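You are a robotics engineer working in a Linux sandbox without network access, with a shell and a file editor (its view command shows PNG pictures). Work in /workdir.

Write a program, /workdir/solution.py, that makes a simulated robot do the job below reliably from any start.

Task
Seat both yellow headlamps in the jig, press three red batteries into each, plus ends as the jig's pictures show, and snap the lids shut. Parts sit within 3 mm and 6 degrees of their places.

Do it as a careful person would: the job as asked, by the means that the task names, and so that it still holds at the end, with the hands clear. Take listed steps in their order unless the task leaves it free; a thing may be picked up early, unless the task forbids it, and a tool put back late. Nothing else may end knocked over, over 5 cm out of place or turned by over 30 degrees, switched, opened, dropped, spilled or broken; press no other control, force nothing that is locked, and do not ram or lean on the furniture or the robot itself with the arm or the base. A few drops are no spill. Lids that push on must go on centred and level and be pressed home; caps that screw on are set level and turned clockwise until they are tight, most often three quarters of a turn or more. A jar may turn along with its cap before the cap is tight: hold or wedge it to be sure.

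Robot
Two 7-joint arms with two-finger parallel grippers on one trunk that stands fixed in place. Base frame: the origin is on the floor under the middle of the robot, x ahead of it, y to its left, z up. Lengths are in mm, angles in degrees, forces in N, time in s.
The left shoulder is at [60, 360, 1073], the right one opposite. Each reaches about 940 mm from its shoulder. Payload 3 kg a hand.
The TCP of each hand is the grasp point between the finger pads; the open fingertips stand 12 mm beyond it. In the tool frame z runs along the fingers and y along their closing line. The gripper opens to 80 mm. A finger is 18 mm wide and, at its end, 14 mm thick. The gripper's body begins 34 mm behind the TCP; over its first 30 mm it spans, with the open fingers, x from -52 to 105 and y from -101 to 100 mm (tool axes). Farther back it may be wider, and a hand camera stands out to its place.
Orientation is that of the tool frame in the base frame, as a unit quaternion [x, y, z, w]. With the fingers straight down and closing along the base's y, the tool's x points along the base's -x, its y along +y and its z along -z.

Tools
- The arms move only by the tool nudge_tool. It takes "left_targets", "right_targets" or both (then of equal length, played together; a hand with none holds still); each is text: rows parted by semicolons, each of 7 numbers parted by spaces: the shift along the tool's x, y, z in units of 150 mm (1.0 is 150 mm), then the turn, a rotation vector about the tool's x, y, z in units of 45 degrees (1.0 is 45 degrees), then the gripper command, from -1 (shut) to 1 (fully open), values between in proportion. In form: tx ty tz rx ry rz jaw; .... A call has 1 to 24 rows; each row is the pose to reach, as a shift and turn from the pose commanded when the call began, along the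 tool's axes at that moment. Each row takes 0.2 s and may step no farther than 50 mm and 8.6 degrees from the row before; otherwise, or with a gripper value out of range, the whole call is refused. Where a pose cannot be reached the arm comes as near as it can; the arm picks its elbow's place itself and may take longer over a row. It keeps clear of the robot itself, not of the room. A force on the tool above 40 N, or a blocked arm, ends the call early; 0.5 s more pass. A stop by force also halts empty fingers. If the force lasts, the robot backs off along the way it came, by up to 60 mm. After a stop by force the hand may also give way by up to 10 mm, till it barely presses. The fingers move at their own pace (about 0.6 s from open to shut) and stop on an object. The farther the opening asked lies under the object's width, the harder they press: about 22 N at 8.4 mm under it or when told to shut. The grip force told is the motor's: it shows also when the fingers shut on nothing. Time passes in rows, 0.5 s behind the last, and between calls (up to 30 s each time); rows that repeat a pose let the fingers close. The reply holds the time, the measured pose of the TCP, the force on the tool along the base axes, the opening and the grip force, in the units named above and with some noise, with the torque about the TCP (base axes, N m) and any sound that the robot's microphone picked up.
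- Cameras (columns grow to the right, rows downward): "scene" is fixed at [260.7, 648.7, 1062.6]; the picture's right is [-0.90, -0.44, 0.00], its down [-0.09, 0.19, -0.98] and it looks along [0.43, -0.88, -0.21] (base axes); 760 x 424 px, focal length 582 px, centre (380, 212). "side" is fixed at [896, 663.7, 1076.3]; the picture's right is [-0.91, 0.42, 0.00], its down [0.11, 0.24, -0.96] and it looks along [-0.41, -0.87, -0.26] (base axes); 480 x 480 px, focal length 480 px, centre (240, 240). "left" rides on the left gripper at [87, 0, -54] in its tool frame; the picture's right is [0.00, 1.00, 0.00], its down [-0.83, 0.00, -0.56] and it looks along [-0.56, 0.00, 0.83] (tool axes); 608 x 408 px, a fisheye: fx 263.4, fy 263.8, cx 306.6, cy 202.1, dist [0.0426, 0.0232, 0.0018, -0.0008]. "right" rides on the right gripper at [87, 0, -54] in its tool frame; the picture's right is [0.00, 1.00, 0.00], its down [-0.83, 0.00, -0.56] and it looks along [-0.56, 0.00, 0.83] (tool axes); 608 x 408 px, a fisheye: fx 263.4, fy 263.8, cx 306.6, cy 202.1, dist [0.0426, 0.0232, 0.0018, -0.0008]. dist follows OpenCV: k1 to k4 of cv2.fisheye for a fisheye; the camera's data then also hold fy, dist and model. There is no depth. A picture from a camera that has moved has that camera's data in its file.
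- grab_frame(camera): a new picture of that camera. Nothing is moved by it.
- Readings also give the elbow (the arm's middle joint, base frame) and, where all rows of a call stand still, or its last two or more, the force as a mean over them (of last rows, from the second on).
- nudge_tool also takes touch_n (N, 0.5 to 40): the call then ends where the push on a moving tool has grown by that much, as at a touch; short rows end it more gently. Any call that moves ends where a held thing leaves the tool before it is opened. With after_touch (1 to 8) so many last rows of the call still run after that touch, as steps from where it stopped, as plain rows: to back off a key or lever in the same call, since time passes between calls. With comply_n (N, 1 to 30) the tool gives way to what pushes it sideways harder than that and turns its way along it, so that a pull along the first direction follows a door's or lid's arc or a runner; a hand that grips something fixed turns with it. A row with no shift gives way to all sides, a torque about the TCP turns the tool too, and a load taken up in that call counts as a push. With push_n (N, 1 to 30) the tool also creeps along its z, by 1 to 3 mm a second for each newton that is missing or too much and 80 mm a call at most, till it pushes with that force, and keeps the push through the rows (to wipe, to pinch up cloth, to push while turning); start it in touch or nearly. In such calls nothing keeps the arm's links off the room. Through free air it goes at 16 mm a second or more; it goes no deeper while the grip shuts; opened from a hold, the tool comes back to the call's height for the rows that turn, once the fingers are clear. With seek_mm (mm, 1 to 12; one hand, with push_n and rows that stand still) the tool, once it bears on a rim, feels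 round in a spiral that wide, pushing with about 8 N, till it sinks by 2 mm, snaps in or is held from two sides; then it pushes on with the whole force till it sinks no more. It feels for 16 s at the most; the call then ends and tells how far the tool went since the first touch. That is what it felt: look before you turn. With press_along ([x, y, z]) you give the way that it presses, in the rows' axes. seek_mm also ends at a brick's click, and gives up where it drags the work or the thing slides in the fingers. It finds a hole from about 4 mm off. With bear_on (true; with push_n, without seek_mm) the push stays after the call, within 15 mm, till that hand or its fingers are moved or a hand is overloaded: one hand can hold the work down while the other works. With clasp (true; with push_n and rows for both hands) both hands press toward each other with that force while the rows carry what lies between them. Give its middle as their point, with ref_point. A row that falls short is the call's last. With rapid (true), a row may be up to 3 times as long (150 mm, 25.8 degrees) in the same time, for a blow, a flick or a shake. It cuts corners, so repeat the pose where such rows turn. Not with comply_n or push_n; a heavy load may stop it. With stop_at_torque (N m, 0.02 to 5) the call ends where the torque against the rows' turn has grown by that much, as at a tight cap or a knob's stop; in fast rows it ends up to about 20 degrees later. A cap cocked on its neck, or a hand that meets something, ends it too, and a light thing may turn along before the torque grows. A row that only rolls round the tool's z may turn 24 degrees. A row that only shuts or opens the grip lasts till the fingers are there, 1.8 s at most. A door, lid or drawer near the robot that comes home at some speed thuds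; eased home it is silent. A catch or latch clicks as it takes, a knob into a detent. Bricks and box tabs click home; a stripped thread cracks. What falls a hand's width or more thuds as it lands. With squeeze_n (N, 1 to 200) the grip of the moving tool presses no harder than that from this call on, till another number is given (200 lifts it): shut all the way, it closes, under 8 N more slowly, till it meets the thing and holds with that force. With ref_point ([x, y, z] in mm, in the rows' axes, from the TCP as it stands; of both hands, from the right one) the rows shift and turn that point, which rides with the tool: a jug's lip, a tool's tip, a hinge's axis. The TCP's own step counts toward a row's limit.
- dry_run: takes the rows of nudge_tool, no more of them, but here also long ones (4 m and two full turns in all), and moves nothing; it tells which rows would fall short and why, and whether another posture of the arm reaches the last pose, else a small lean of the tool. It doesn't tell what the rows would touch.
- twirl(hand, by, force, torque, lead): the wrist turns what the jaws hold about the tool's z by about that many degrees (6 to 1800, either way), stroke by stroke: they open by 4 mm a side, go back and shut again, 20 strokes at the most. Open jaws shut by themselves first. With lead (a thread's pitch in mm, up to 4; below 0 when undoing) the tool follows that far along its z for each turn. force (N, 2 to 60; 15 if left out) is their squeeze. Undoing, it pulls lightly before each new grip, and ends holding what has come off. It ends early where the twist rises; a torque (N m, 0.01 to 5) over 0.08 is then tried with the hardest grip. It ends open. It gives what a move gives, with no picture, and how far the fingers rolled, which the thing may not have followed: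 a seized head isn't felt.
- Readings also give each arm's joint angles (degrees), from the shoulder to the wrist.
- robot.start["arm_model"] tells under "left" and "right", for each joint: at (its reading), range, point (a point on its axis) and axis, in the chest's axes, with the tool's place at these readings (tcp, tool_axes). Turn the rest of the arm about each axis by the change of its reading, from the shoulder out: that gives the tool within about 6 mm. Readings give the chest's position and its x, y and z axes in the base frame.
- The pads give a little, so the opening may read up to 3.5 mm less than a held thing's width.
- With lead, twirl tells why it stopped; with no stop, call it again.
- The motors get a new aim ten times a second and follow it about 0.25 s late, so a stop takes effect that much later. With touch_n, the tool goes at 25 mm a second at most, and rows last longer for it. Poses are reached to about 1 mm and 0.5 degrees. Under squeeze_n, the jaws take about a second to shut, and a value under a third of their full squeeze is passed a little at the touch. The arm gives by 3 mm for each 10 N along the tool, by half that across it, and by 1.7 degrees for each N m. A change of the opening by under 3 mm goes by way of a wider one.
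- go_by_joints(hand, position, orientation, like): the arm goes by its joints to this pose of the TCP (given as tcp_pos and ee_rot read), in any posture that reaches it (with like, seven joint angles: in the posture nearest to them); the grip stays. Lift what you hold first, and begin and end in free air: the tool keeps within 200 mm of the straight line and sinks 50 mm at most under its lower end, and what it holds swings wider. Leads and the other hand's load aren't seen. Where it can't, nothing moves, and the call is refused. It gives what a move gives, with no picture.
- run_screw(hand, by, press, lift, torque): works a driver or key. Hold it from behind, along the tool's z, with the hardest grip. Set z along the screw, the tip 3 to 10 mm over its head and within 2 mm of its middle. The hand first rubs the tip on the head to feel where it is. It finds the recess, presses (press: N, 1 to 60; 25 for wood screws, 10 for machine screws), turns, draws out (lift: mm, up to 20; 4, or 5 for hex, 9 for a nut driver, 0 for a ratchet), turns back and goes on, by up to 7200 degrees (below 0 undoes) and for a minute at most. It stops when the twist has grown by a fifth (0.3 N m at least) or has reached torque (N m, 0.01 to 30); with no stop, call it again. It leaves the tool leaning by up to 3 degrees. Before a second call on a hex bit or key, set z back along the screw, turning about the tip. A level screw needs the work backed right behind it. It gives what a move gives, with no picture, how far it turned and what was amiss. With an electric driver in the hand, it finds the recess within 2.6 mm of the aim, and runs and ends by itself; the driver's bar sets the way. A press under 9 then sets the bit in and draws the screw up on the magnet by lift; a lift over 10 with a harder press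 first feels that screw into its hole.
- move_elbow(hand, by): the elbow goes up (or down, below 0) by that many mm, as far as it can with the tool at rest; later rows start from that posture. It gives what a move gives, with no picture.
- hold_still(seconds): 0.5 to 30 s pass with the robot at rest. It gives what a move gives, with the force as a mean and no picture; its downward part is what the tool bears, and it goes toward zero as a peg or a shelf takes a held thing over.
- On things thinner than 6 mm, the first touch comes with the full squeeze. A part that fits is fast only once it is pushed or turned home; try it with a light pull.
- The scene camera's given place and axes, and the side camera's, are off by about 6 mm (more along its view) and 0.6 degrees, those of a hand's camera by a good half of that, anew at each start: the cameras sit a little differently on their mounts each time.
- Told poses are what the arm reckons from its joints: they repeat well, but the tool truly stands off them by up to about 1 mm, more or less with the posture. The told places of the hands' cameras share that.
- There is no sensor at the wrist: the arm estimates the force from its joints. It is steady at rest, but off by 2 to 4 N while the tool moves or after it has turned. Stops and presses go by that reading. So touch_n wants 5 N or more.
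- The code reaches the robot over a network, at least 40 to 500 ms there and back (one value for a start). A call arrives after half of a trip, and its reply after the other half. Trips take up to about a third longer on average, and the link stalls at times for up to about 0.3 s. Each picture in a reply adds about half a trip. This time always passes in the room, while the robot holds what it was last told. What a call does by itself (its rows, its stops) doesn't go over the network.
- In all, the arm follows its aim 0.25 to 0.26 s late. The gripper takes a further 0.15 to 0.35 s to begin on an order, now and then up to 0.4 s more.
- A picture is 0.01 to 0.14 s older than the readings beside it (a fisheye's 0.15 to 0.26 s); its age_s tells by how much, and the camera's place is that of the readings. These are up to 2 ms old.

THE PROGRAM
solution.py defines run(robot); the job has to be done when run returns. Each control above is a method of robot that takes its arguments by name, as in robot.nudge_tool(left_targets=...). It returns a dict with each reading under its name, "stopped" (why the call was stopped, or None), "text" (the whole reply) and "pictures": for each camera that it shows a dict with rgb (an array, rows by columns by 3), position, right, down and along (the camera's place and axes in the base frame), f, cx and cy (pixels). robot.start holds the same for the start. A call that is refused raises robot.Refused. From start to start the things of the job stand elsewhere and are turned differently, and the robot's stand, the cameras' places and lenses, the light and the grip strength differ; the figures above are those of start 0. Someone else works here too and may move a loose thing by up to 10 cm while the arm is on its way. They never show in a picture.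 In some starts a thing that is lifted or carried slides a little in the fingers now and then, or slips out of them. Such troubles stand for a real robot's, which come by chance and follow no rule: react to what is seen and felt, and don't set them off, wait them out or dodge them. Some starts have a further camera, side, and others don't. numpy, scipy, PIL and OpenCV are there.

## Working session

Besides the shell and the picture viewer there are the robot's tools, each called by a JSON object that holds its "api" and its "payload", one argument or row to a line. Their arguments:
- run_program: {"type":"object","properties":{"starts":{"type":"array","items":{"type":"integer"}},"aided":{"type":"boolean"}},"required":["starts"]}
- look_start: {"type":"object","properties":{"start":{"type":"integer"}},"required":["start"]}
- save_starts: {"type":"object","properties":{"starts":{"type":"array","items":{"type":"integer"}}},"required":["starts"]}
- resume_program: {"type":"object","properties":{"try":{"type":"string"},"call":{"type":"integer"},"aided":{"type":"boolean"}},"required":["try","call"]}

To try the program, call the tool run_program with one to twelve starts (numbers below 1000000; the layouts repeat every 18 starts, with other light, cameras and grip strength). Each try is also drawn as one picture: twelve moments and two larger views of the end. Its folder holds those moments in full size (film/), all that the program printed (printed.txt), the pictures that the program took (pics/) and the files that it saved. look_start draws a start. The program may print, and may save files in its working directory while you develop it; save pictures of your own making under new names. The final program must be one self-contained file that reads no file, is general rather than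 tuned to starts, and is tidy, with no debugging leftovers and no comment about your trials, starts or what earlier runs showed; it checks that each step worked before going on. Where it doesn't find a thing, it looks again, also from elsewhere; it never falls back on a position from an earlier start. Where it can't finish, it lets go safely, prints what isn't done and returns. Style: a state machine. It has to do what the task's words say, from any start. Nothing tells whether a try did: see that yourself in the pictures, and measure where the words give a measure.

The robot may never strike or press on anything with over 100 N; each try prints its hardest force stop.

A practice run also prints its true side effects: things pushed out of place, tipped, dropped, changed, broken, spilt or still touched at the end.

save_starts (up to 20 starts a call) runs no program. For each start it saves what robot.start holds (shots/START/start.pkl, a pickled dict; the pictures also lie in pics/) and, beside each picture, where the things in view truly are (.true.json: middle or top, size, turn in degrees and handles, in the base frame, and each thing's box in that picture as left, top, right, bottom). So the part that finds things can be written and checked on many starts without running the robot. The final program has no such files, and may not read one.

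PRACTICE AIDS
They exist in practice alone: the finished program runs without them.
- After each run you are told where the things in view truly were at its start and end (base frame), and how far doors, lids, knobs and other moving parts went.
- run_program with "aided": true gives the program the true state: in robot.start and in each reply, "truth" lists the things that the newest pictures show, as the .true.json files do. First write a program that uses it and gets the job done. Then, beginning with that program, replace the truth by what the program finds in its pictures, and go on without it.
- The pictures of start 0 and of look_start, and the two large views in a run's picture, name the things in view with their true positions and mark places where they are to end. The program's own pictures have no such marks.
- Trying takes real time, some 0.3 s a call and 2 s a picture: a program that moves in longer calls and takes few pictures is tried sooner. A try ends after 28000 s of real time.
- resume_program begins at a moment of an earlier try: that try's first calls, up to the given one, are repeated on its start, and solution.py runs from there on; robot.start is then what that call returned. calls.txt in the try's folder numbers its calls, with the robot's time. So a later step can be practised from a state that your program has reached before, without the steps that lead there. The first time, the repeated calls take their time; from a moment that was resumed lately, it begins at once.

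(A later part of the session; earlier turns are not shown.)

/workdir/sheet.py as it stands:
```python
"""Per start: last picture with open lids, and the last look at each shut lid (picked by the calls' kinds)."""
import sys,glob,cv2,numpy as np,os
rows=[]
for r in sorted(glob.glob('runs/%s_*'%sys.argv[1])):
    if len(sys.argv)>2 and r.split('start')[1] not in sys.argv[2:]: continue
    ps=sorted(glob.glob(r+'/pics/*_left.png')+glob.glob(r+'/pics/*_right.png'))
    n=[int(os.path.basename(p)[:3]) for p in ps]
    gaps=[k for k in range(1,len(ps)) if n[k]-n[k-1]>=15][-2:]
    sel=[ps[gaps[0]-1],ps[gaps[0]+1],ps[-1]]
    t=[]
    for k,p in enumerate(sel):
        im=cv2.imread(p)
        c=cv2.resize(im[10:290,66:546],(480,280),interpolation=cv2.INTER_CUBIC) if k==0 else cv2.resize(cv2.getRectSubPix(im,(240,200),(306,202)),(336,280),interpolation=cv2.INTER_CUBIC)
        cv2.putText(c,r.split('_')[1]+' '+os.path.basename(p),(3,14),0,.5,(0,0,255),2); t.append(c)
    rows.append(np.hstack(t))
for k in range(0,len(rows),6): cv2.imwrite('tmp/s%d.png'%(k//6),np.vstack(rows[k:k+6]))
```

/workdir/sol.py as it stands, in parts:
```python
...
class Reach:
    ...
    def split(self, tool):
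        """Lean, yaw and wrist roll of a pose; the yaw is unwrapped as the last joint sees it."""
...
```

View /workdir/tmp/s0.png

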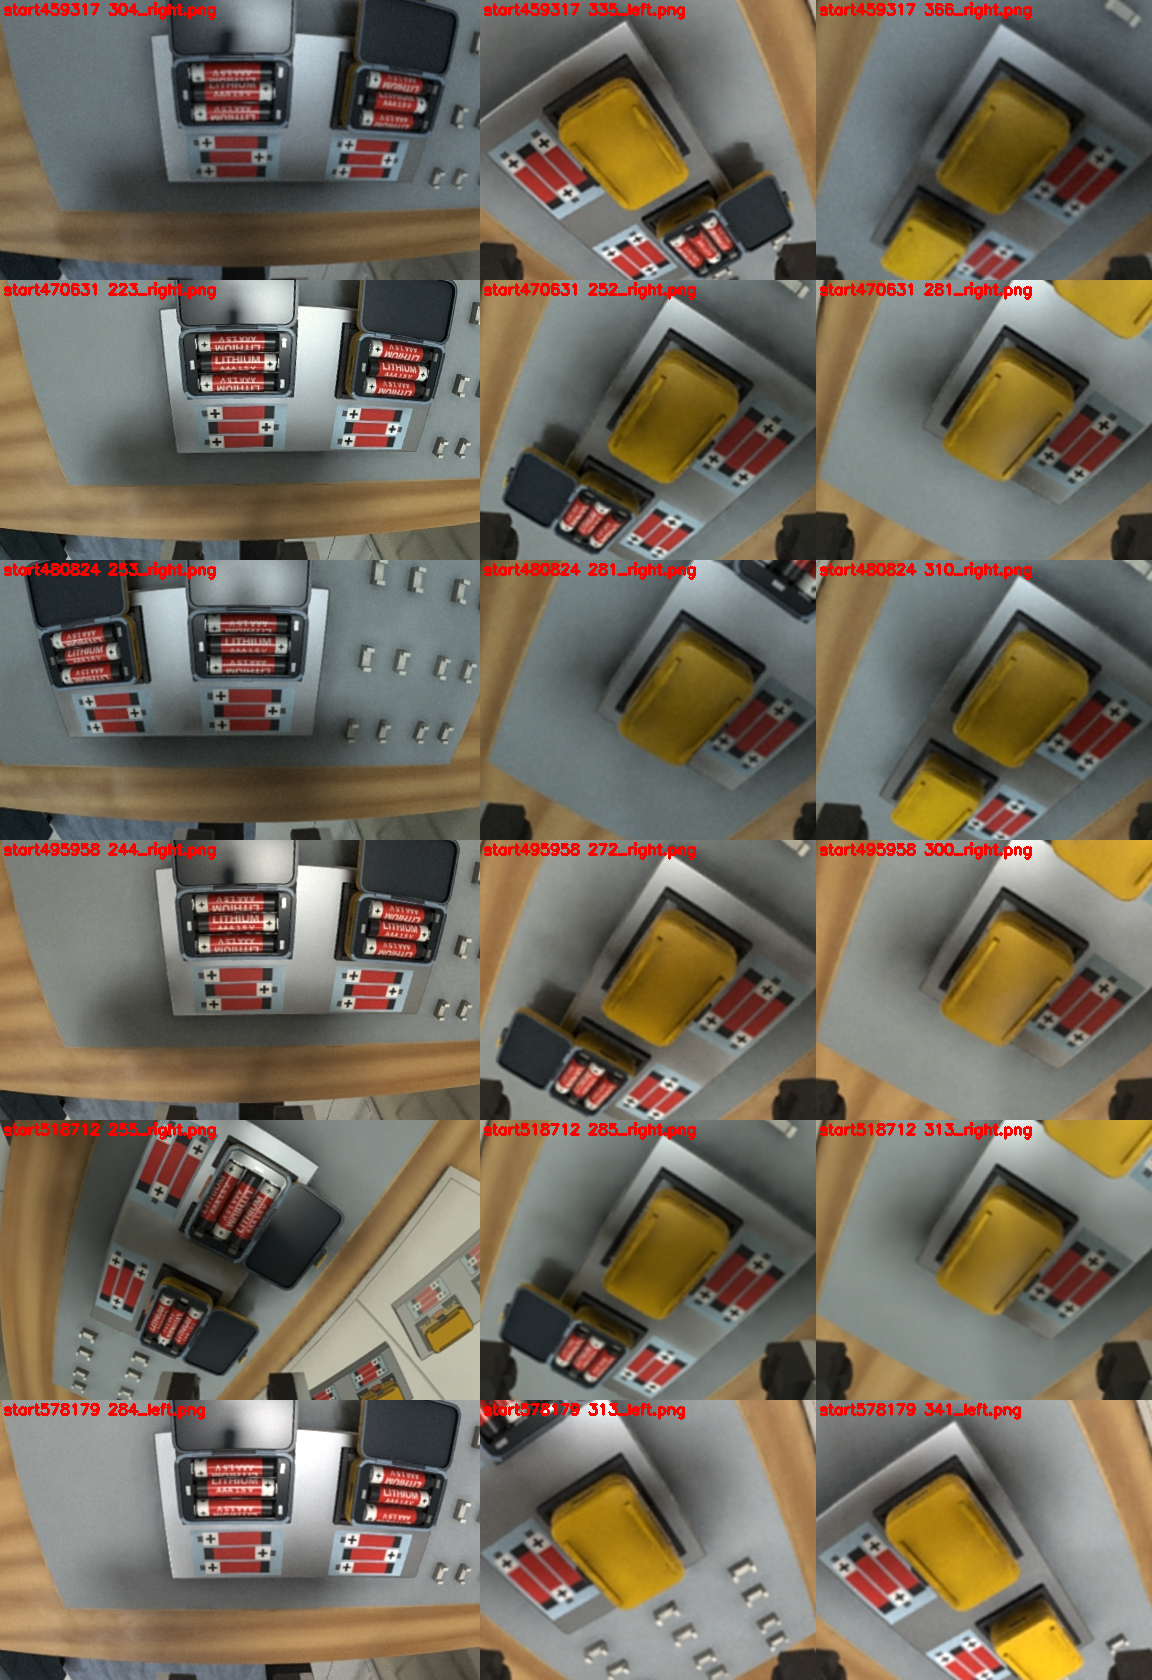

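View /workdir/tmp/s1.png

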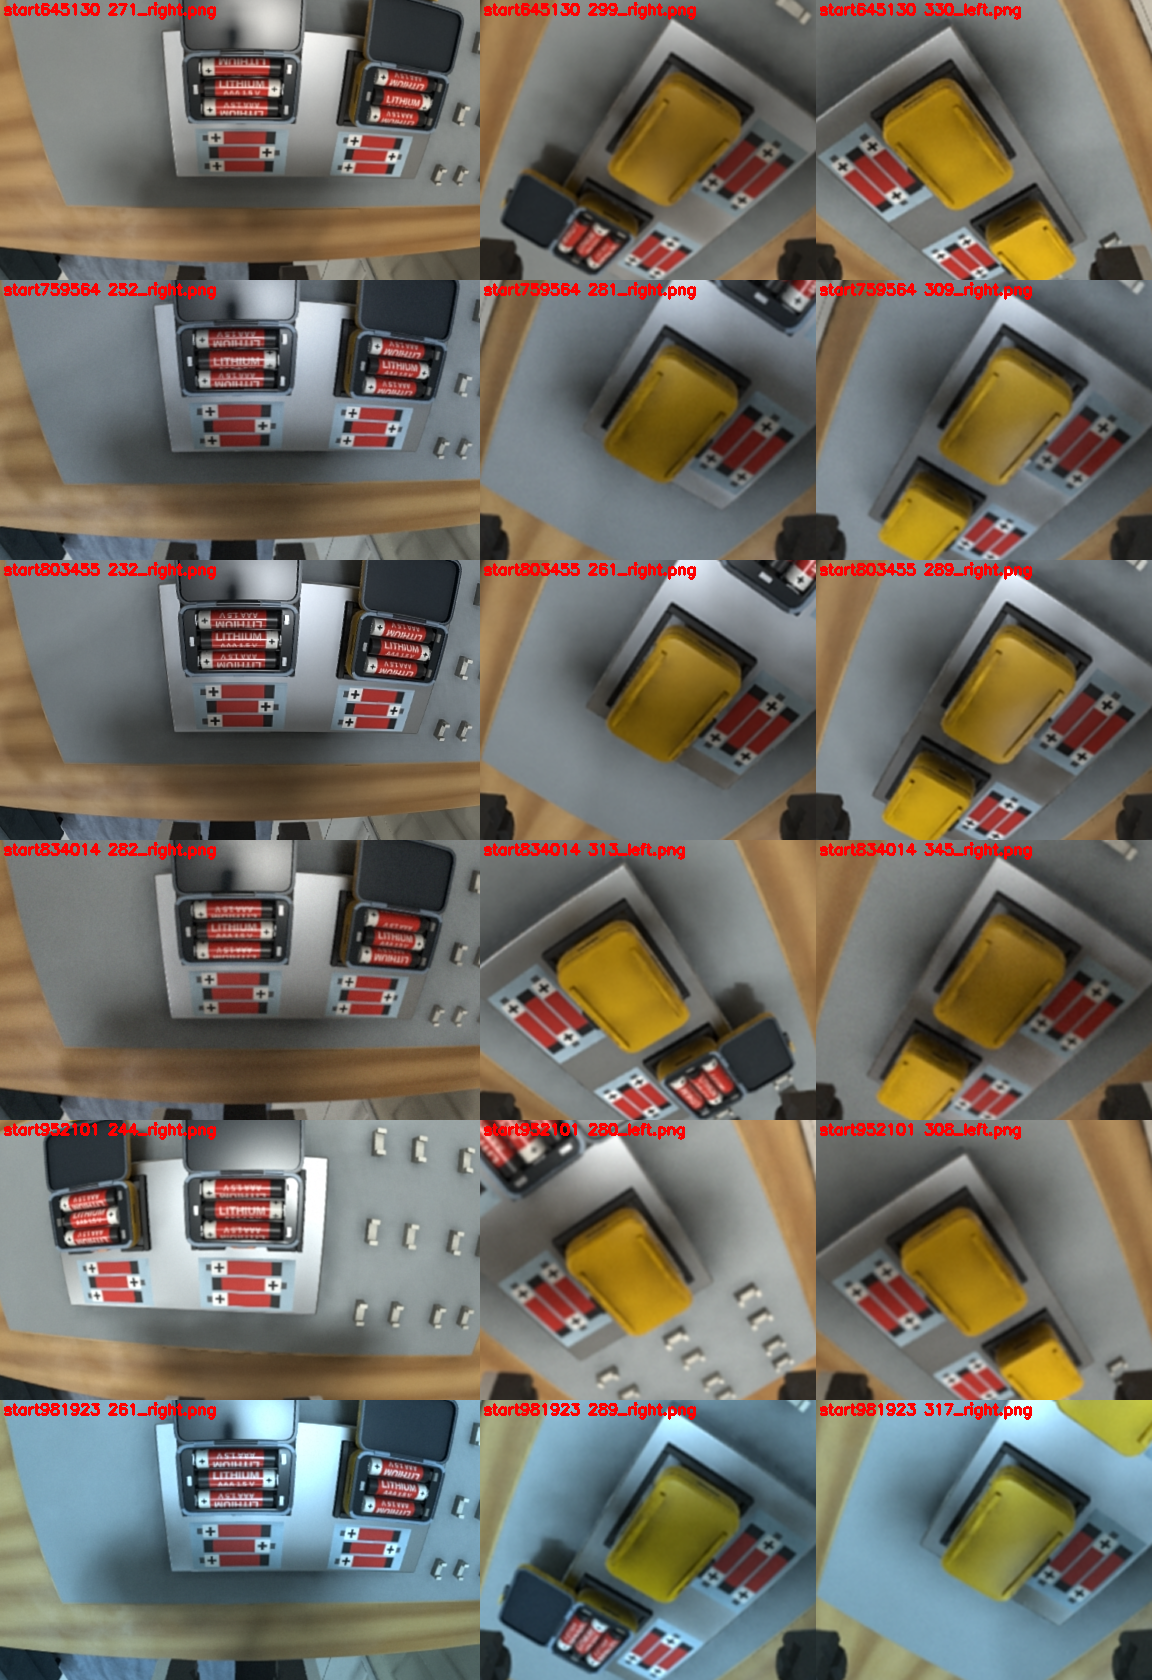

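View /workdir/runs/050_start480824/film.png

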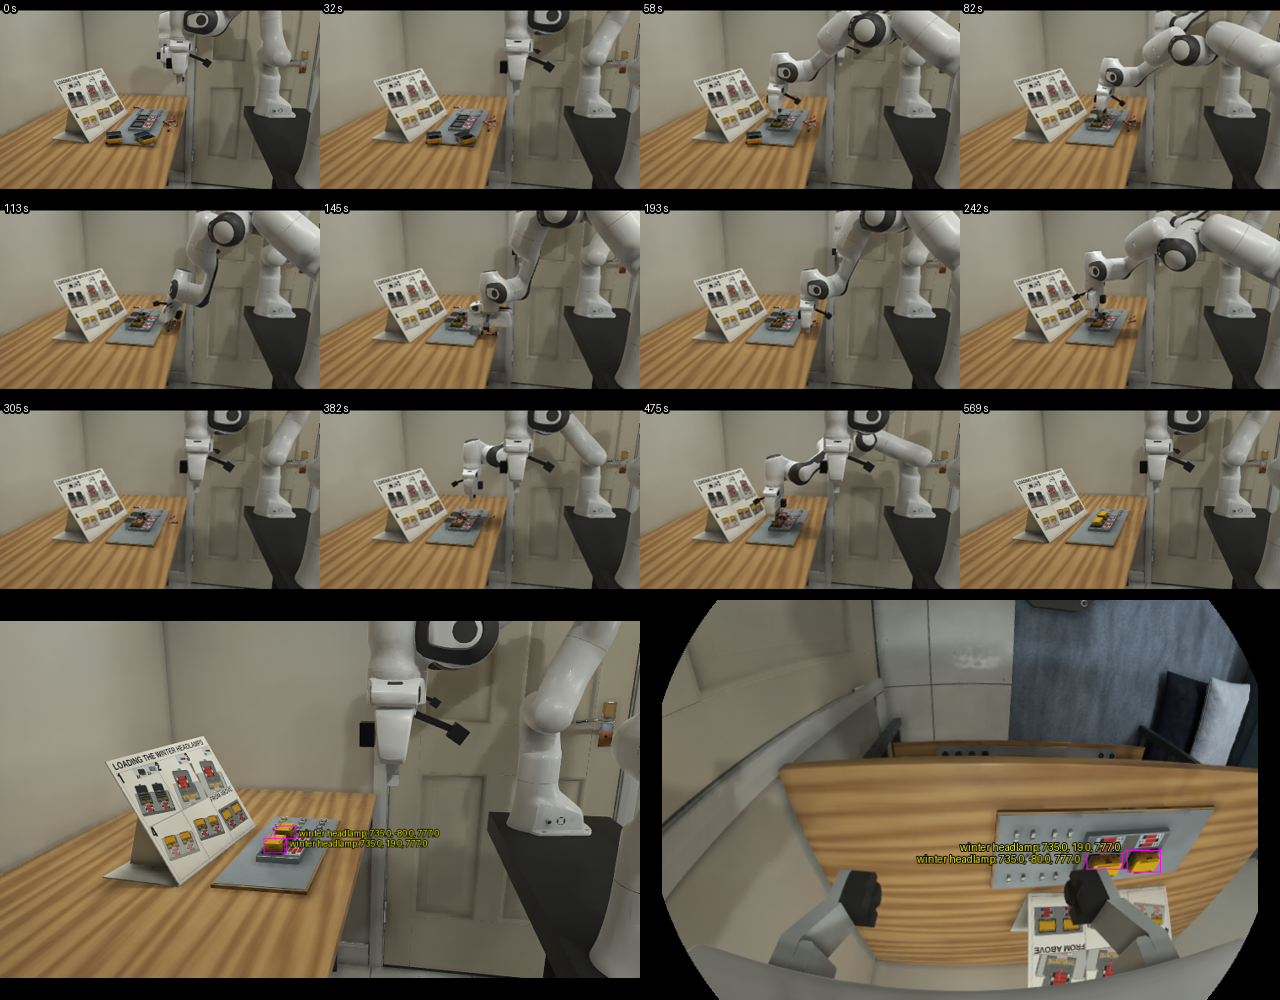

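```bash
cd /workdir && python - <<'EOF'
L=[l.split() for l in open('runs/050_start480824/calls.txt')]
t0=0; line=''
for a in L:
    d=float(a[1])-t0; t0=float(a[1])
    if a[3]=='grab_frame': print(a[0],line); line=''
    else: line+=' %s%.1f'%('J' if a[3].startswith('go') else '',d)
EOF
```

```text
1 
2 
5  J2.8 2.9
9  2.7 J1.9 3.3
11  10.8
15  3.6 J2.2 3.0
17  3.2
23  1.8 2.0 1.8 1.8 2.7
29  1.9 2.6 1.8 2.0 2.0
31  3.5
33  3.7
39  1.7 1.7 2.3 1.9 4.1
45  1.9 2.9 2.1 2.1 3.1
48  6.7 4.0
50  3.5
57  2.1 1.6 1.9 1.8 5.1 2.6
63  2.0 2.7 1.6 2.1 5.4
65  4.1
71  1.7 1.8 2.0 1.9 3.6
77  2.1 2.0 1.8 2.1 1.7
83  2.0 1.7 3.5 2.0 1.7
86  6.7 1.7
88  4.4
95  1.8 1.6 1.9 1.8 5.2 1.9
101  2.1 2.2 1.7 2.0 1.7
107  2.3 1.7 3.0 2.1 1.6
109  4.1
111  4.2
117  1.7 1.9 1.8 1.8 2.3
123  2.0 2.1 1.8 2.1 1.7
129  3.1 1.6 3.1 2.0 1.7
132  8.4 2.2
134  4.1
140  1.8 1.6 1.8 1.8 1.9
149  2.0 2.5 1.3 1.8 2.0 4.7 J2.1 3.7
151  3.8
157  1.8 1.8 1.9 1.9 3.6
163  2.0 2.2 1.6 2.1 1.7
169  2.8 1.8 3.0 2.1 1.8
171  5.0
173  2.5
180  1.8 1.6 1.9 1.9 5.2 5.2
186  2.1 2.0 1.8 2.1 1.7
192  3.1 1.7 3.1 2.0 1.7
194  5.9
196  5.1
202  1.9 1.6 1.9 1.8 2.3
208  1.9 2.2 1.8 2.0 1.7
214  2.5 1.7 3.0 2.0 1.7
234  3.8 3.2 2.2 3.0 1.8 2.6 2.2 3.0 1.7 2.8 2.2 3.1 1.6 2.5 2.3 2.4 1.7 2.1 3.5
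240  3.3 1.7 4.6 2.1 3.1
260  4.0 3.0 2.3 3.0 1.9 2.5 2.2 3.1 1.8 2.7 2.2 3.0 1.6 2.6 2.2 2.5 1.6 2.0 3.3
266  3.3 1.7 4.6 2.1 3.1
```

{"api": "run_program", "payload": {
  "starts": [510132,874723,858488,493251,672370,515123]
}}

```text
start 510132: the program ran to its end; ended at 646 s after 323 calls; force stops 0; side effects: none; picture: runs/051_start510132/film.png
truly, at the start (base frame, mm): winter headlamp middle [630.0, 189.0, 761.0], turned -89.0 degrees; lithium battery middle [610.0, -191.0, 752.0], turned 166.0 degrees; lithium battery middle [631.0, -138.0, 756.0], turned 30.0 degrees; lithium battery middle [768.0, -108.0, 756.0], turned 21.0 degrees; winter headlamp middle [758.0, 287.0, 750.0], turned 148.0 degrees; lithium battery middle [815.0, 82.0, 756.0], turned 54.0 degrees; lithium battery middle [603.0, -69.0, 745.0], turned -56.0 degrees; lithium battery middle [799.0, -276.0, 745.0], turned 167.0 degrees; winter headlamp lid middle [589.0, 189.0, 768.0], turned to 180.0 degrees (shut 0.0, open 180.0); battery contact spring middle [618.0, 212.0, 768.0], slid to -0.0 (shut 0.0, open 3.0); battery contact spring middle [642.0, 212.0, 768.0], slid to -0.0 (shut 0.0, open 3.0); lamp jig middle [718.0, 20.0, 762.0], turned -90.0 degrees; lamp kit board middle [725.0, 0.0, 751.0], turned -90.0 degrees; headlamp button middle [747.0, 268.0, 749.0], slid to -0.0 (shut 0.0, open 2.0); battery contact spring middle [771.0, 264.0, 757.0], slid to -0.0 (shut 0.0, open 3.0); winter headlamp lid middle [779.0, 322.0, 757.0], turned to 180.0 degrees (shut 0.0, open 180.0)
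truly, at the end (base frame, mm): winter headlamp middle [736.0, -31.0, 777.0], turned 90.0 degrees; lithium battery middle [724.0, 70.0, 782.0], turned 90.0 degrees; lithium battery middle [748.0, -30.0, 782.0], turned 90.0 degrees; lithium battery middle [736.0, 69.0, 782.0], turned -90.0 degrees; winter headlamp middle [736.0, 70.0, 777.0], turned 90.0 degrees; lithium battery middle [736.0, -32.0, 782.0], turned -90.0 degrees; lithium battery middle [725.0, -30.0, 782.0], turned 90.0 degrees; lithium battery middle [748.0, 70.0, 782.0], turned 90.0 degrees
truly, parts that move: winter headlamp lid turns from 0 (shut) to 180 (open) degrees: 180 at the start, 180 to 180 on the way, 180 at the end; battery contact spring slides from 0 (shut) to 3 (open) mm: -0 at the start, -0 to 1.6 on the way, 1.4 at the end; headlamp button slides from 0 (shut) to 2 (open) mm: -0 at the start, -0 to -0 on the way, -0 at the end; winter headlamp lid turns from 0 (shut) to 180 (open) degrees: 180 at the start, 180 to 180 on the way, 180 at the end; winter headlamp lid turns from 0 (shut) to 180 (open) degrees: 180 at the start, -0 to 180 on the way, -0 at the end; winter headlamp lid turns from 0 (shut) to 180 (open) degrees: 180 at the start, -0 to 180 on the way, -0 at the end; winter headlamp lid turns from 0 (shut) to 180 (open) degrees: 180 at the start, 180 to 180 on the way, 180 at the end; winter headlamp lid turns from 0 (shut) to 180 (open) degrees: 180 at the start, 180 to 180 on the way, 180 at the end
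A battery is moved to a handier spot.
A battery is moved to a handier spot.
Setback in LOOK: no arm can get at the lamp
A headlamp is seated.
A headlamp is seated.
A battery is pressed in.
A battery is moved to a handier spot.
A battery is pressed in.
A battery is moved to a handier spot.
A battery is pressed in.
A battery is pressed in.
A battery is moved to a handier spot.
A battery is pressed in.
A battery is pressed in.
A lid is snapped shut.
A lid is snapped shut.
Both headlamps are loaded and shut.

start 874723: the program ran to its end; ended at 609 s after 306 calls; force stops 0; side effects: none; picture: runs/051_start874723/film.png
truly, at the start (base frame, mm): winter headlamp middle [641.0, 298.0, 761.0], turned 69.0 degrees; lithium battery middle [755.0, -234.0, 745.0], turned -86.0 degrees; lithium battery middle [674.0, -248.0, 745.0], turned 125.0 degrees; lithium battery middle [833.0, -222.0, 745.0], turned -101.0 degrees; winter headlamp middle [778.0, 321.0, 756.0], turned -171.0 degrees; lithium battery middle [584.0, 25.0, 745.0], turned -154.0 degrees; lithium battery middle [621.0, 113.0, 756.0], turned 155.0 degrees; lithium battery middle [633.0, -162.0, 756.0], turned 165.0 degrees; headlamp button middle [621.0, 306.0, 760.0], slid to -0.0 (shut 0.0, open 2.0); winter headlamp lid middle [679.0, 283.0, 768.0], turned to 180.0 degrees (shut 0.0, open 180.0); winter headlamp lid middle [771.0, 361.0, 750.0], turned to 179.1 degrees (shut 0.0, open 180.0); lamp jig middle [718.0, 70.0, 762.0], turned -90.0 degrees; lamp kit board middle [725.0, 50.0, 751.0], turned -90.0 degrees
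truly, at the end (base frame, mm): winter headlamp middle [736.0, 19.0, 777.0], turned 90.0 degrees; lithium battery middle [736.0, 120.0, 782.0], turned -90.0 degrees; lithium battery middle [748.0, 121.0, 782.0], turned 90.0 degrees; lithium battery middle [724.0, 121.0, 782.0], turned 90.0 degrees; winter headlamp middle [736.0, 121.0, 777.0], turned 90.0 degrees; lithium battery middle [724.0, 20.0, 782.0], turned 90.0 degrees; lithium battery middle [736.0, 18.0, 782.0], turned -90.0 degrees; lithium battery middle [747.0, 20.0, 782.0], turned 90.0 degrees; headlamp button middle [714.0, 121.0, 776.0], slid to -0.0 (shut 0.0, open 2.0); winter headlamp lid middle [735.0, 121.0, 792.0], turned to -0.0 degrees (shut 0.0, open 180.0); door middle [100.0, -622.0, 999.0], turned to 0.0 degrees (shut 0.0, open 100.0)
truly, parts that move: headlamp button slides from 0 (shut) to 2 (open) mm: -0 at the start, -0 to -0 on the way, -0 at the end; winter headlamp lid turns from 0 (shut) to 180 (open) degrees: 180 at the start, 180 to 180 on the way, 180 at the end; winter headlamp lid turns from 0 (shut) to 180 (open) degrees: 179.1 at the start, 179.1 to 179.1 on the way, 179.1 at the end; door turns from 0 (shut) to 100 (open) degrees: 0 at the start, 0 to 0 on the way, 0 at the end; battery contact spring slides from 0 (shut) to 3 (open) mm: -0 at the start, -0 to 1.6 on the way, 1.4 at the end; winter headlamp lid turns from 0 (shut) to 180 (open) degrees: 180 at the start, -0 to 180 on the way, -0 at the end; winter headlamp lid turns from 0 (shut) to 180 (open) degrees: 180 at the start, 180 to 180 on the way, 180 at the end; winter headlamp lid turns from 0 (shut) to 180 (open) degrees: 180 at the start, 180 to 180 on the way, 180 at the end
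A headlamp is seated.
A headlamp is seated.
A battery is pressed in.
A battery is moved to a handier spot.
A battery is pressed in.
A battery is moved to a handier spot.
A battery is pressed in.
A battery is moved to a handier spot.
A battery is pressed in.
A battery is pressed in.
A battery is pressed in.
A lid is snapped shut.
A lid is snapped shut.
Both headlamps are loaded and shut.

start 858488: the program ran to its end; ended at 692 s after 303 calls; force stops 0; side effects: none; picture: runs/051_start858488/film.png
truly, at the start (base frame, mm): winter headlamp middle [666.0, 240.0, 761.0], turned -83.0 degrees; lithium battery middle [901.0, -181.0, 745.0], turned 136.0 degrees; lithium battery middle [647.0, -1.0, 745.0], turned 47.0 degrees; lithium battery middle [834.0, 242.0, 756.0], turned -167.0 degrees; winter headlamp middle [646.0, 94.0, 756.0], turned 136.0 degrees; lithium battery middle [790.0, -184.0, 756.0], turned 17.0 degrees; lithium battery middle [843.0, -18.0, 756.0], turned 105.0 degrees; lithium battery middle [688.0, -89.0, 756.0], turned -98.0 degrees; winter headlamp lid middle [626.0, 234.0, 752.0], turned to 179.9 degrees (shut 0.0, open 180.0); headlamp button middle [632.0, 79.0, 752.0], slid to -0.0 (shut 0.0, open 2.0); headlamp button middle [687.0, 243.0, 767.0], slid to -0.0 (shut 0.0, open 2.0); winter headlamp lid middle [673.0, 124.0, 769.0], turned to 179.9 degrees (shut 0.0, open 180.0); lamp jig middle [768.0, 70.0, 762.0], turned -90.0 degrees; lamp kit board middle [775.0, 50.0, 751.0], turned -90.0 degrees
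truly, at the end (base frame, mm): winter headlamp middle [786.0, 20.0, 777.0], turned 90.0 degrees; lithium battery middle [798.0, 21.0, 782.0], turned 90.0 degrees; lithium battery middle [798.0, 119.0, 782.0], turned 90.0 degrees; lithium battery middle [774.0, 119.0, 782.0], turned 90.0 degrees; winter headlamp middle [786.0, 119.0, 777.0], turned 90.0 degrees; lithium battery middle [774.0, 21.0, 782.0], turned 90.0 degrees; lithium battery middle [786.0, 19.0, 782.0], turned -90.0 degrees; lithium battery middle [786.0, 118.0, 782.0], turned -90.0 degrees; door middle [150.0, -622.0, 999.0], turned to 0.0 degrees (shut 0.0, open 100.0)
truly, parts that move: winter headlamp lid turns from 0 (shut) to 180 (open) degrees: 179.9 at the start, 179.9 to 179.9 on the way, 179.9 at the end; headlamp button slides from 0 (shut) to 2 (open) mm: -0 at the start, -0 to -0 on the way, -0 at the end; winter headlamp lid turns from 0 (shut) to 180 (open) degrees: 179.9 at the start, 179.9 to 180 on the way, 180 at the end; door turns from 0 (shut) to 100 (open) degrees: 0 at the start, 0 to 0 on the way, 0 at the end; battery contact spring slides from 0 (shut) to 3 (open) mm: -0 at the start, -0 to 1.6 on the way, 1.4 at the end; winter headlamp lid turns from 0 (shut) to 180 (open) degrees: 179.9 at the start, -0 to 180 on the way, -0 at the end; winter headlamp lid turns from 0 (shut) to 180 (open) degrees: 179.9 at the start, 179.9 to 179.9 on the way, 179.9 at the end; winter headlamp lid turns from 0 (shut) to 180 (open) degrees: 180 at the start, 139.7 to 180 on the way, 139.7 at the end
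A battery is moved to a handier spot.
A headlamp is seated.
A headlamp is seated.
A battery is pressed in.
A battery is pressed in.
A battery is pressed in.
A battery is moved to a handier spot.
A battery is pressed in.
A battery is moved to a handier spot.
A battery is pressed in.
A battery is moved to a handier spot.
A battery is pressed in.
A lid is snapped shut.
A lid is snapped shut.
Both headlamps are loaded and shut.

start 493251: the program ran to its end; ended at 525 s after 260 calls; force stops 0; side effects: none; picture: runs/051_start493251/film.png
truly, at the start (base frame, mm): winter headlamp middle [601.0, 137.0, 757.0], turned 63.0 degrees; lithium battery middle [684.0, -322.0, 756.0], turned -171.0 degrees; lithium battery middle [575.0, -247.0, 745.0], turned 177.0 degrees; lithium battery middle [589.0, -36.0, 745.0], turned 93.0 degrees; winter headlamp middle [796.0, 138.0, 761.0], turned 13.0 degrees; lithium battery middle [578.0, -119.0, 745.0], turned 71.0 degrees; lithium battery middle [627.0, -94.0, 756.0], turned -133.0 degrees; lithium battery middle [637.0, -311.0, 756.0], turned -104.0 degrees; battery contact spring middle [610.0, 158.0, 766.0], slid to -0.0 (shut 0.0, open 3.0); headlamp button middle [583.0, 147.0, 750.0], slid to -0.0 (shut 0.0, open 2.0); winter headlamp lid middle [635.0, 118.0, 773.0], turned to 180.0 degrees (shut 0.0, open 180.0); headlamp button middle [791.0, 159.0, 760.0], slid to -0.0 (shut 0.0, open 2.0); winter headlamp lid middle [805.0, 98.0, 768.0], turned to 180.0 degrees (shut 0.0, open 180.0); lamp jig middle [718.0, -80.0, 762.0], turned -90.0 degrees; lamp kit board middle [725.0, -100.0, 751.0], turned -90.0 degrees
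truly, at the end (base frame, mm): winter headlamp middle [735.0, -130.0, 777.0], turned 90.0 degrees; lithium battery middle [724.0, -30.0, 782.0], turned 90.0 degrees; lithium battery middle [736.0, -31.0, 782.0], turned -90.0 degrees; lithium battery middle [747.0, -129.0, 782.0], turned 90.0 degrees; winter headlamp middle [736.0, -31.0, 777.0], turned 90.0 degrees; lithium battery middle [723.0, -129.0, 782.0], turned 90.0 degrees; lithium battery middle [736.0, -131.0, 782.0], turned -90.0 degrees; lithium battery middle [748.0, -30.0, 782.0], turned 90.0 degrees; headlamp button middle [714.0, -130.0, 776.0], slid to -0.0 (shut 0.0, open 2.0); winter headlamp lid middle [735.0, -130.0, 792.0], turned to -0.0 degrees (shut 0.0, open 180.0); battery contact spring middle [735.0, -106.0, 784.0], slid to 1.4 (shut 0.0, open 3.0)
truly, parts that move: battery contact spring slides from 0 (shut) to 3 (open) mm: -0 at the start, -0 to 1.6 on the way, 1.4 at the end; headlamp button slides from 0 (shut) to 2 (open) mm: -0 at the start, -0 to -0 on the way, -0 at the end; winter headlamp lid turns from 0 (shut) to 180 (open) degrees: 180 at the start, 180 to 180 on the way, 180 at the end; winter headlamp lid turns from 0 (shut) to 180 (open) degrees: 180 at the start, 180 to 180 on the way, 180 at the end; winter headlamp lid turns from 0 (shut) to 180 (open) degrees: 180 at the start, -0 to 180 on the way, -0 at the end; winter headlamp lid turns from 0 (shut) to 180 (open) degrees: 180 at the start, 180 to 180 on the way, 180 at the end; winter headlamp lid turns from 0 (shut) to 180 (open) degrees: 180 at the start, 180 to 180 on the way, 180 at the end; winter headlamp lid turns from 0 (shut) to 180 (open) degrees: 180 at the start, 180 to 180 on the way, 180 at the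 end
Drawing a lamp clear of its neighbours.
A headlamp is seated.
A headlamp is seated.
A battery is pressed in.
A battery is pressed in.
A battery is pressed in.
A battery is pressed in.
A battery is moved to a handier spot.
A battery is pressed in.
A battery is pressed in.
A lid is snapped shut.
A lid is snapped shut.
Both headlamps are loaded and shut.

start 672370: the program ran to its end; ended at 602 s after 289 calls; force stops 0; side effects: none; picture: runs/051_start672370/film.png
truly, at the start (base frame, mm): winter headlamp middle [605.0, 198.0, 758.0], turned -38.0 degrees; lithium battery middle [753.0, -260.0, 752.0], turned -67.0 degrees; lithium battery middle [601.0, -48.0, 745.0], turned 105.0 degrees; lithium battery middle [603.0, -145.0, 745.0], turned 110.0 degrees; winter headlamp middle [761.0, 188.0, 761.0], turned 90.0 degrees; lithium battery middle [849.0, -237.0, 745.0], turned -106.0 degrees; lithium battery middle [599.0, -207.0, 751.0], turned -16.0 degrees; lithium battery middle [824.0, -291.0, 745.0], turned -4.0 degrees; headlamp button middle [618.0, 215.0, 759.0], slid to -0.0 (shut 0.0, open 2.0); winter headlamp lid middle [579.0, 165.0, 758.0], turned to 180.0 degrees (shut 0.0, open 180.0); headlamp button middle [740.0, 188.0, 760.0], slid to -0.0 (shut 0.0, open 2.0); winter headlamp lid middle [802.0, 188.0, 768.0], turned to 180.0 degrees (shut 0.0, open 180.0); lamp jig middle [718.0, 20.0, 762.0], turned -90.0 degrees; lamp kit board middle [725.0, 0.0, 751.0], turned -90.0 degrees
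truly, at the end (base frame, mm): winter headlamp middle [735.0, 70.0, 777.0], turned 90.0 degrees; lithium battery middle [736.0, 70.0, 782.0], turned -90.0 degrees; lithium battery middle [735.0, -30.0, 782.0], turned -90.0 degrees; lithium battery middle [723.0, -28.0, 782.0], turned 90.0 degrees; winter headlamp middle [735.0, -29.0, 777.0], turned 90.0 degrees; lithium battery middle [723.0, 71.0, 782.0], turned 90.0 degrees; lithium battery middle [747.0, -28.0, 782.0], turned 90.0 degrees; lithium battery middle [747.0, 71.0, 782.0], turned 90.0 degrees
truly, parts that move: headlamp button slides from 0 (shut) to 2 (open) mm: -0 at the start, -0 to -0 on the way, -0 at the end; winter headlamp lid turns from 0 (shut) to 180 (open) degrees: 180 at the start, 180 to 180 on the way, 180 at the end; winter headlamp lid turns from 0 (shut) to 180 (open) degrees: 180 at the start, 180 to 180 on the way, 180 at the end; battery contact spring slides from 0 (shut) to 3 (open) mm: -0 at the start, -0 to 1.6 on the way, 1.4 at the end; winter headlamp lid turns from 0 (shut) to 180 (open) degrees: 180 at the start, -0 to 180 on the way, -0 at the end; winter headlamp lid turns from 0 (shut) to 180 (open) degrees: 180 at the start, 180 to 180 on the way, 180 at the end; winter headlamp lid turns from 0 (shut) to 180 (open) degrees: 180 at the start, 180 to 180 on the way, 180 at the end; winter headlamp lid turns from 0 (shut) to 180 (open) degrees: 180 at the start, 180 to 180 on the way, 180 at the end
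A headlamp is seated.
A headlamp is seated.
A battery is pressed in.
Drawing a battery clear of its neighbours.
A battery is pressed in.
A battery is moved to a handier spot.
A battery is pressed in.
A battery is moved to a handier spot.
A battery is pressed in.
A battery is pressed in.
A battery is pressed in.
A lid is snapped shut.
A lid is snapped shut.
Both headlamps are loaded and shut.

start 515123: the program ran to its end; ended at 603 s after 309 calls; force stops 0; side effects: none; picture: runs/051_start515123/film.png
truly, at the start (base frame, mm): winter headlamp middle [707.0, 187.0, 761.0], turned -67.0 degrees; lithium battery middle [732.0, -274.0, 745.0], turned 108.0 degrees; lithium battery middle [565.0, -16.0, 745.0], turned -59.0 degrees; lithium battery middle [596.0, -260.0, 745.0], turned -49.0 degrees; winter headlamp middle [561.0, 104.0, 750.0], turned 83.0 degrees; lithium battery middle [840.0, -247.0, 745.0], turned 60.0 degrees; lithium battery middle [563.0, -86.0, 745.0], turned -90.0 degrees; lithium battery middle [811.0, 98.0, 756.0], turned 78.0 degrees; headlamp button middle [540.0, 107.0, 749.0], slid to -0.0 (shut 0.0, open 2.0); winter headlamp lid middle [669.0, 171.0, 768.0], turned to 180.0 degrees (shut 0.0, open 180.0); winter headlamp lid middle [602.0, 99.0, 757.0], turned to 180.0 degrees (shut 0.0, open 180.0); headlamp button middle [727.0, 195.0, 760.0], slid to -0.0 (shut 0.0, open 2.0); lamp jig middle [718.0, 20.0, 762.0], turned -90.0 degrees; lamp kit board middle [725.0, 0.0, 751.0], turned -90.0 degrees
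truly, at the end (base frame, mm): winter headlamp middle [736.0, 70.0, 777.0], turned 90.0 degrees; lithium battery middle [723.0, 71.0, 782.0], turned 90.0 degrees; lithium battery middle [748.0, -28.0, 782.0], turned 90.0 degrees; lithium battery middle [747.0, 71.0, 782.0], turned 90.0 degrees; winter headlamp middle [736.0, -29.0, 777.0], turned 90.0 degrees; lithium battery middle [724.0, -28.0, 782.0], turned 90.0 degrees; lithium battery middle [736.0, 70.0, 782.0], turned -90.0 degrees; lithium battery middle [736.0, -29.0, 782.0], turned -90.0 degrees
truly, parts that move: headlamp button slides from 0 (shut) to 2 (open) mm: -0 at the start, -0 to -0 on the way, -0 at the end; winter headlamp lid turns from 0 (shut) to 180 (open) degrees: 180 at the start, 180 to 180 on the way, 180 at the end; winter headlamp lid turns from 0 (shut) to 180 (open) degrees: 180 at the start, 180 to 180 on the way, 180 at the end; battery contact spring slides from 0 (shut) to 3 (open) mm: -0 at the start, -0 to 1.6 on the way, 1.4 at the end; winter headlamp lid turns from 0 (shut) to 180 (open) degrees: 180 at the start, -0 to 180 on the way, -0 at the end; winter headlamp lid turns from 0 (shut) to 180 (open) degrees: 180 at the start, 180 to 180 on the way, 180 at the end; winter headlamp lid turns from 0 (shut) to 180 (open) degrees: 180 at the start, 180 to 180 on the way, 180 at the end; winter headlamp lid turns from 0 (shut) to 180 (open) degrees: 180 at the start, 180 to 180 on the way, 180 at the end
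A battery is moved to a handier spot.
A headlamp is seated.
A headlamp is seated.
A battery is pressed in.
Drawing a battery clear of its neighbours.
A battery is moved to a handier spot.
A battery is pressed in.
A battery is pressed in.
A battery is pressed in.
A battery is moved to a handier spot.
A battery is pressed in.
A battery is pressed in.
A lid is snapped shut.
A lid is snapped shut.
Both headlamps are loaded and shut.
```

```bash
cd /workdir && python sheet.py 051 && cmp solution.py final_v7.py && cmp solution.py runs/051_start515123/solution.py && echo "solution.py is the tested file" && grep -n "^import\|^from" solution.py && grep -nEi "trial|debug|earlier run|start [0-9]|todo|pickle|truth|open\(" solution.py; sed -n 1,25p solution.py
```

```text
solution.py is the tested file
13:import contextlib
14:import enum
15:import functools
16:import itertools
17:import math
18:from dataclasses import dataclass, field, replace
20:import cv2
21:import numpy as np
22:from numpy.lib.stride_tricks import sliding_window_view
23:from scipy.optimize import least_squares
24:from scipy.spatial.transform import Rotation
"""Seat two headlamps in the jig, press three batteries into each and snap the lids shut.

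Lengths are in mm, angles in degrees.  The file has five parts: geometry, vision (edge models
fitted to the hand cameras' pictures), planning (grasps and paths checked against boxes), the
arm driver, and the state machine that does the job.

Frames of the things, all with z up:
  jig      origin on its top face, x from its pictures toward its pockets
  lamp     origin in the middle of its top rim, x toward the hinge
  battery  origin in its middle, x toward the plus end
  leaflet  origin in the middle of its lower edge, x away from the reader
"""
import contextlib
import enum
import functools
import itertools
import math
from dataclasses import dataclass, field, replace

import cv2
import numpy as np
from numpy.lib.stride_tricks import sliding_window_view
from scipy.optimize import least_squares
from scipy.spatial.transform import Rotation
```

View /workdir/tmp/s0.png

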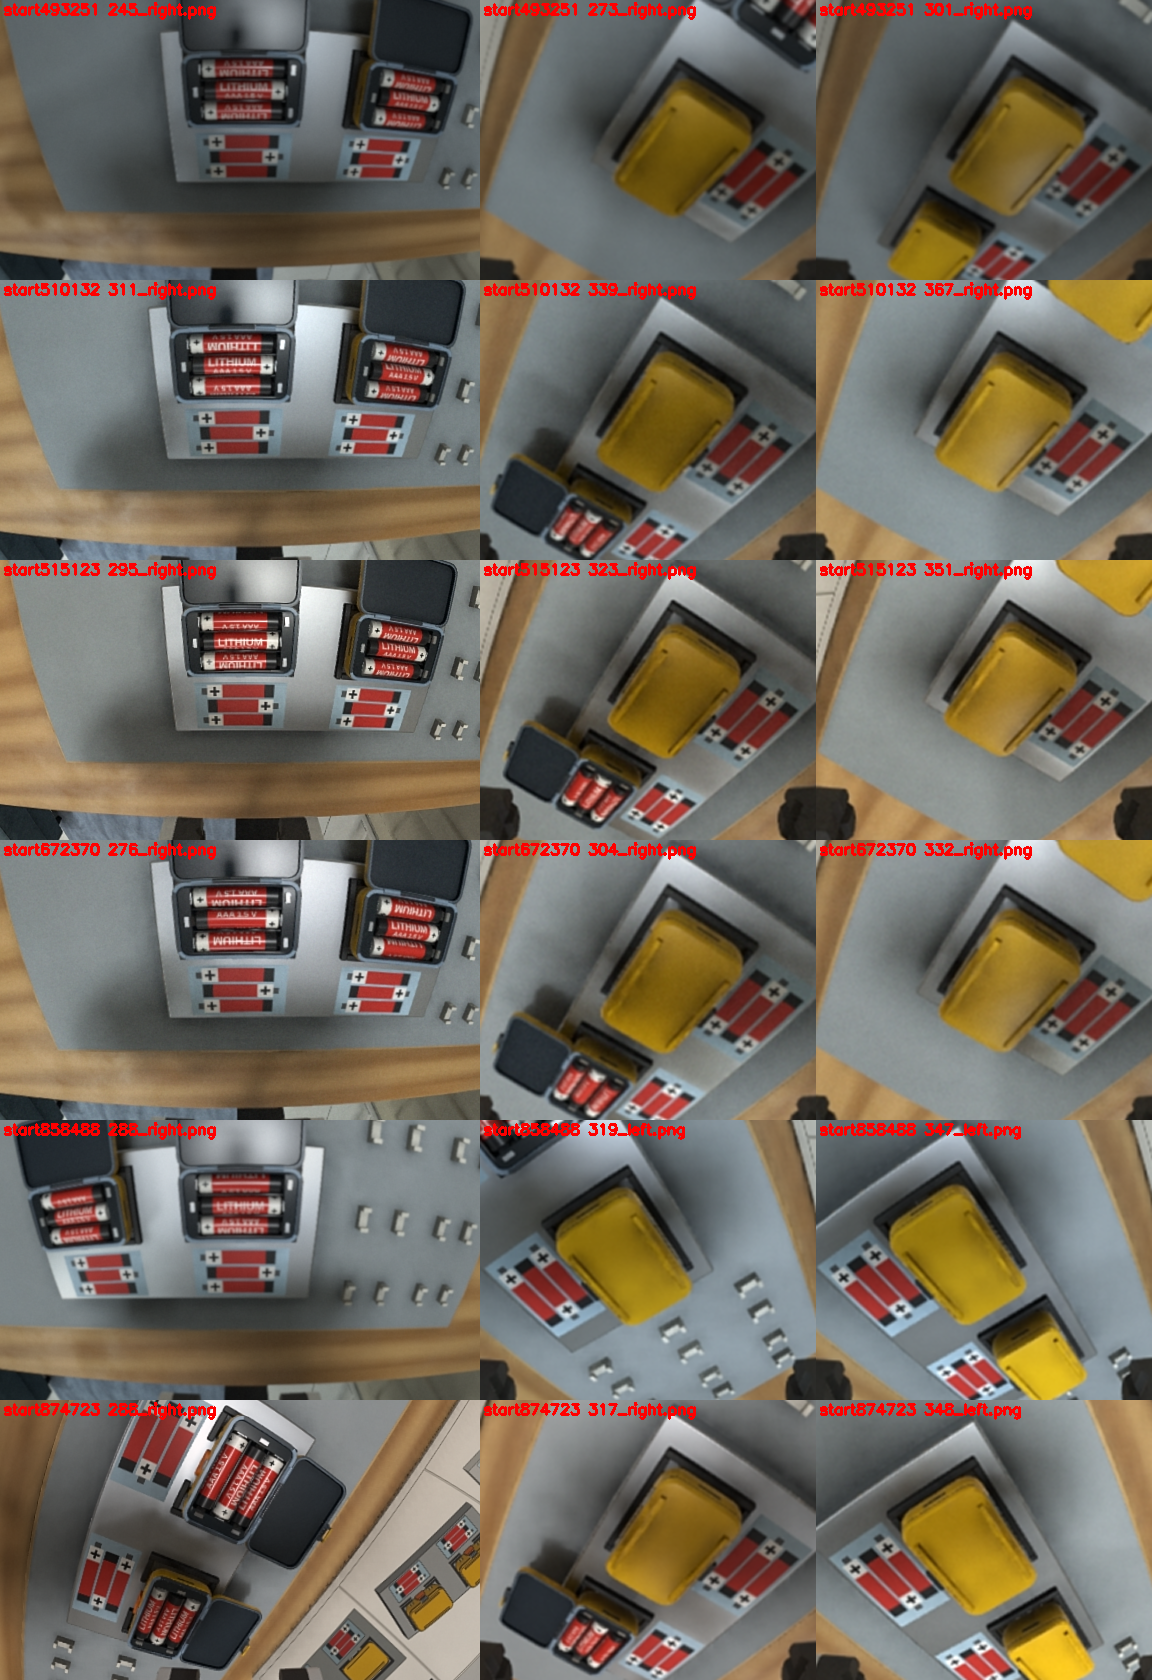

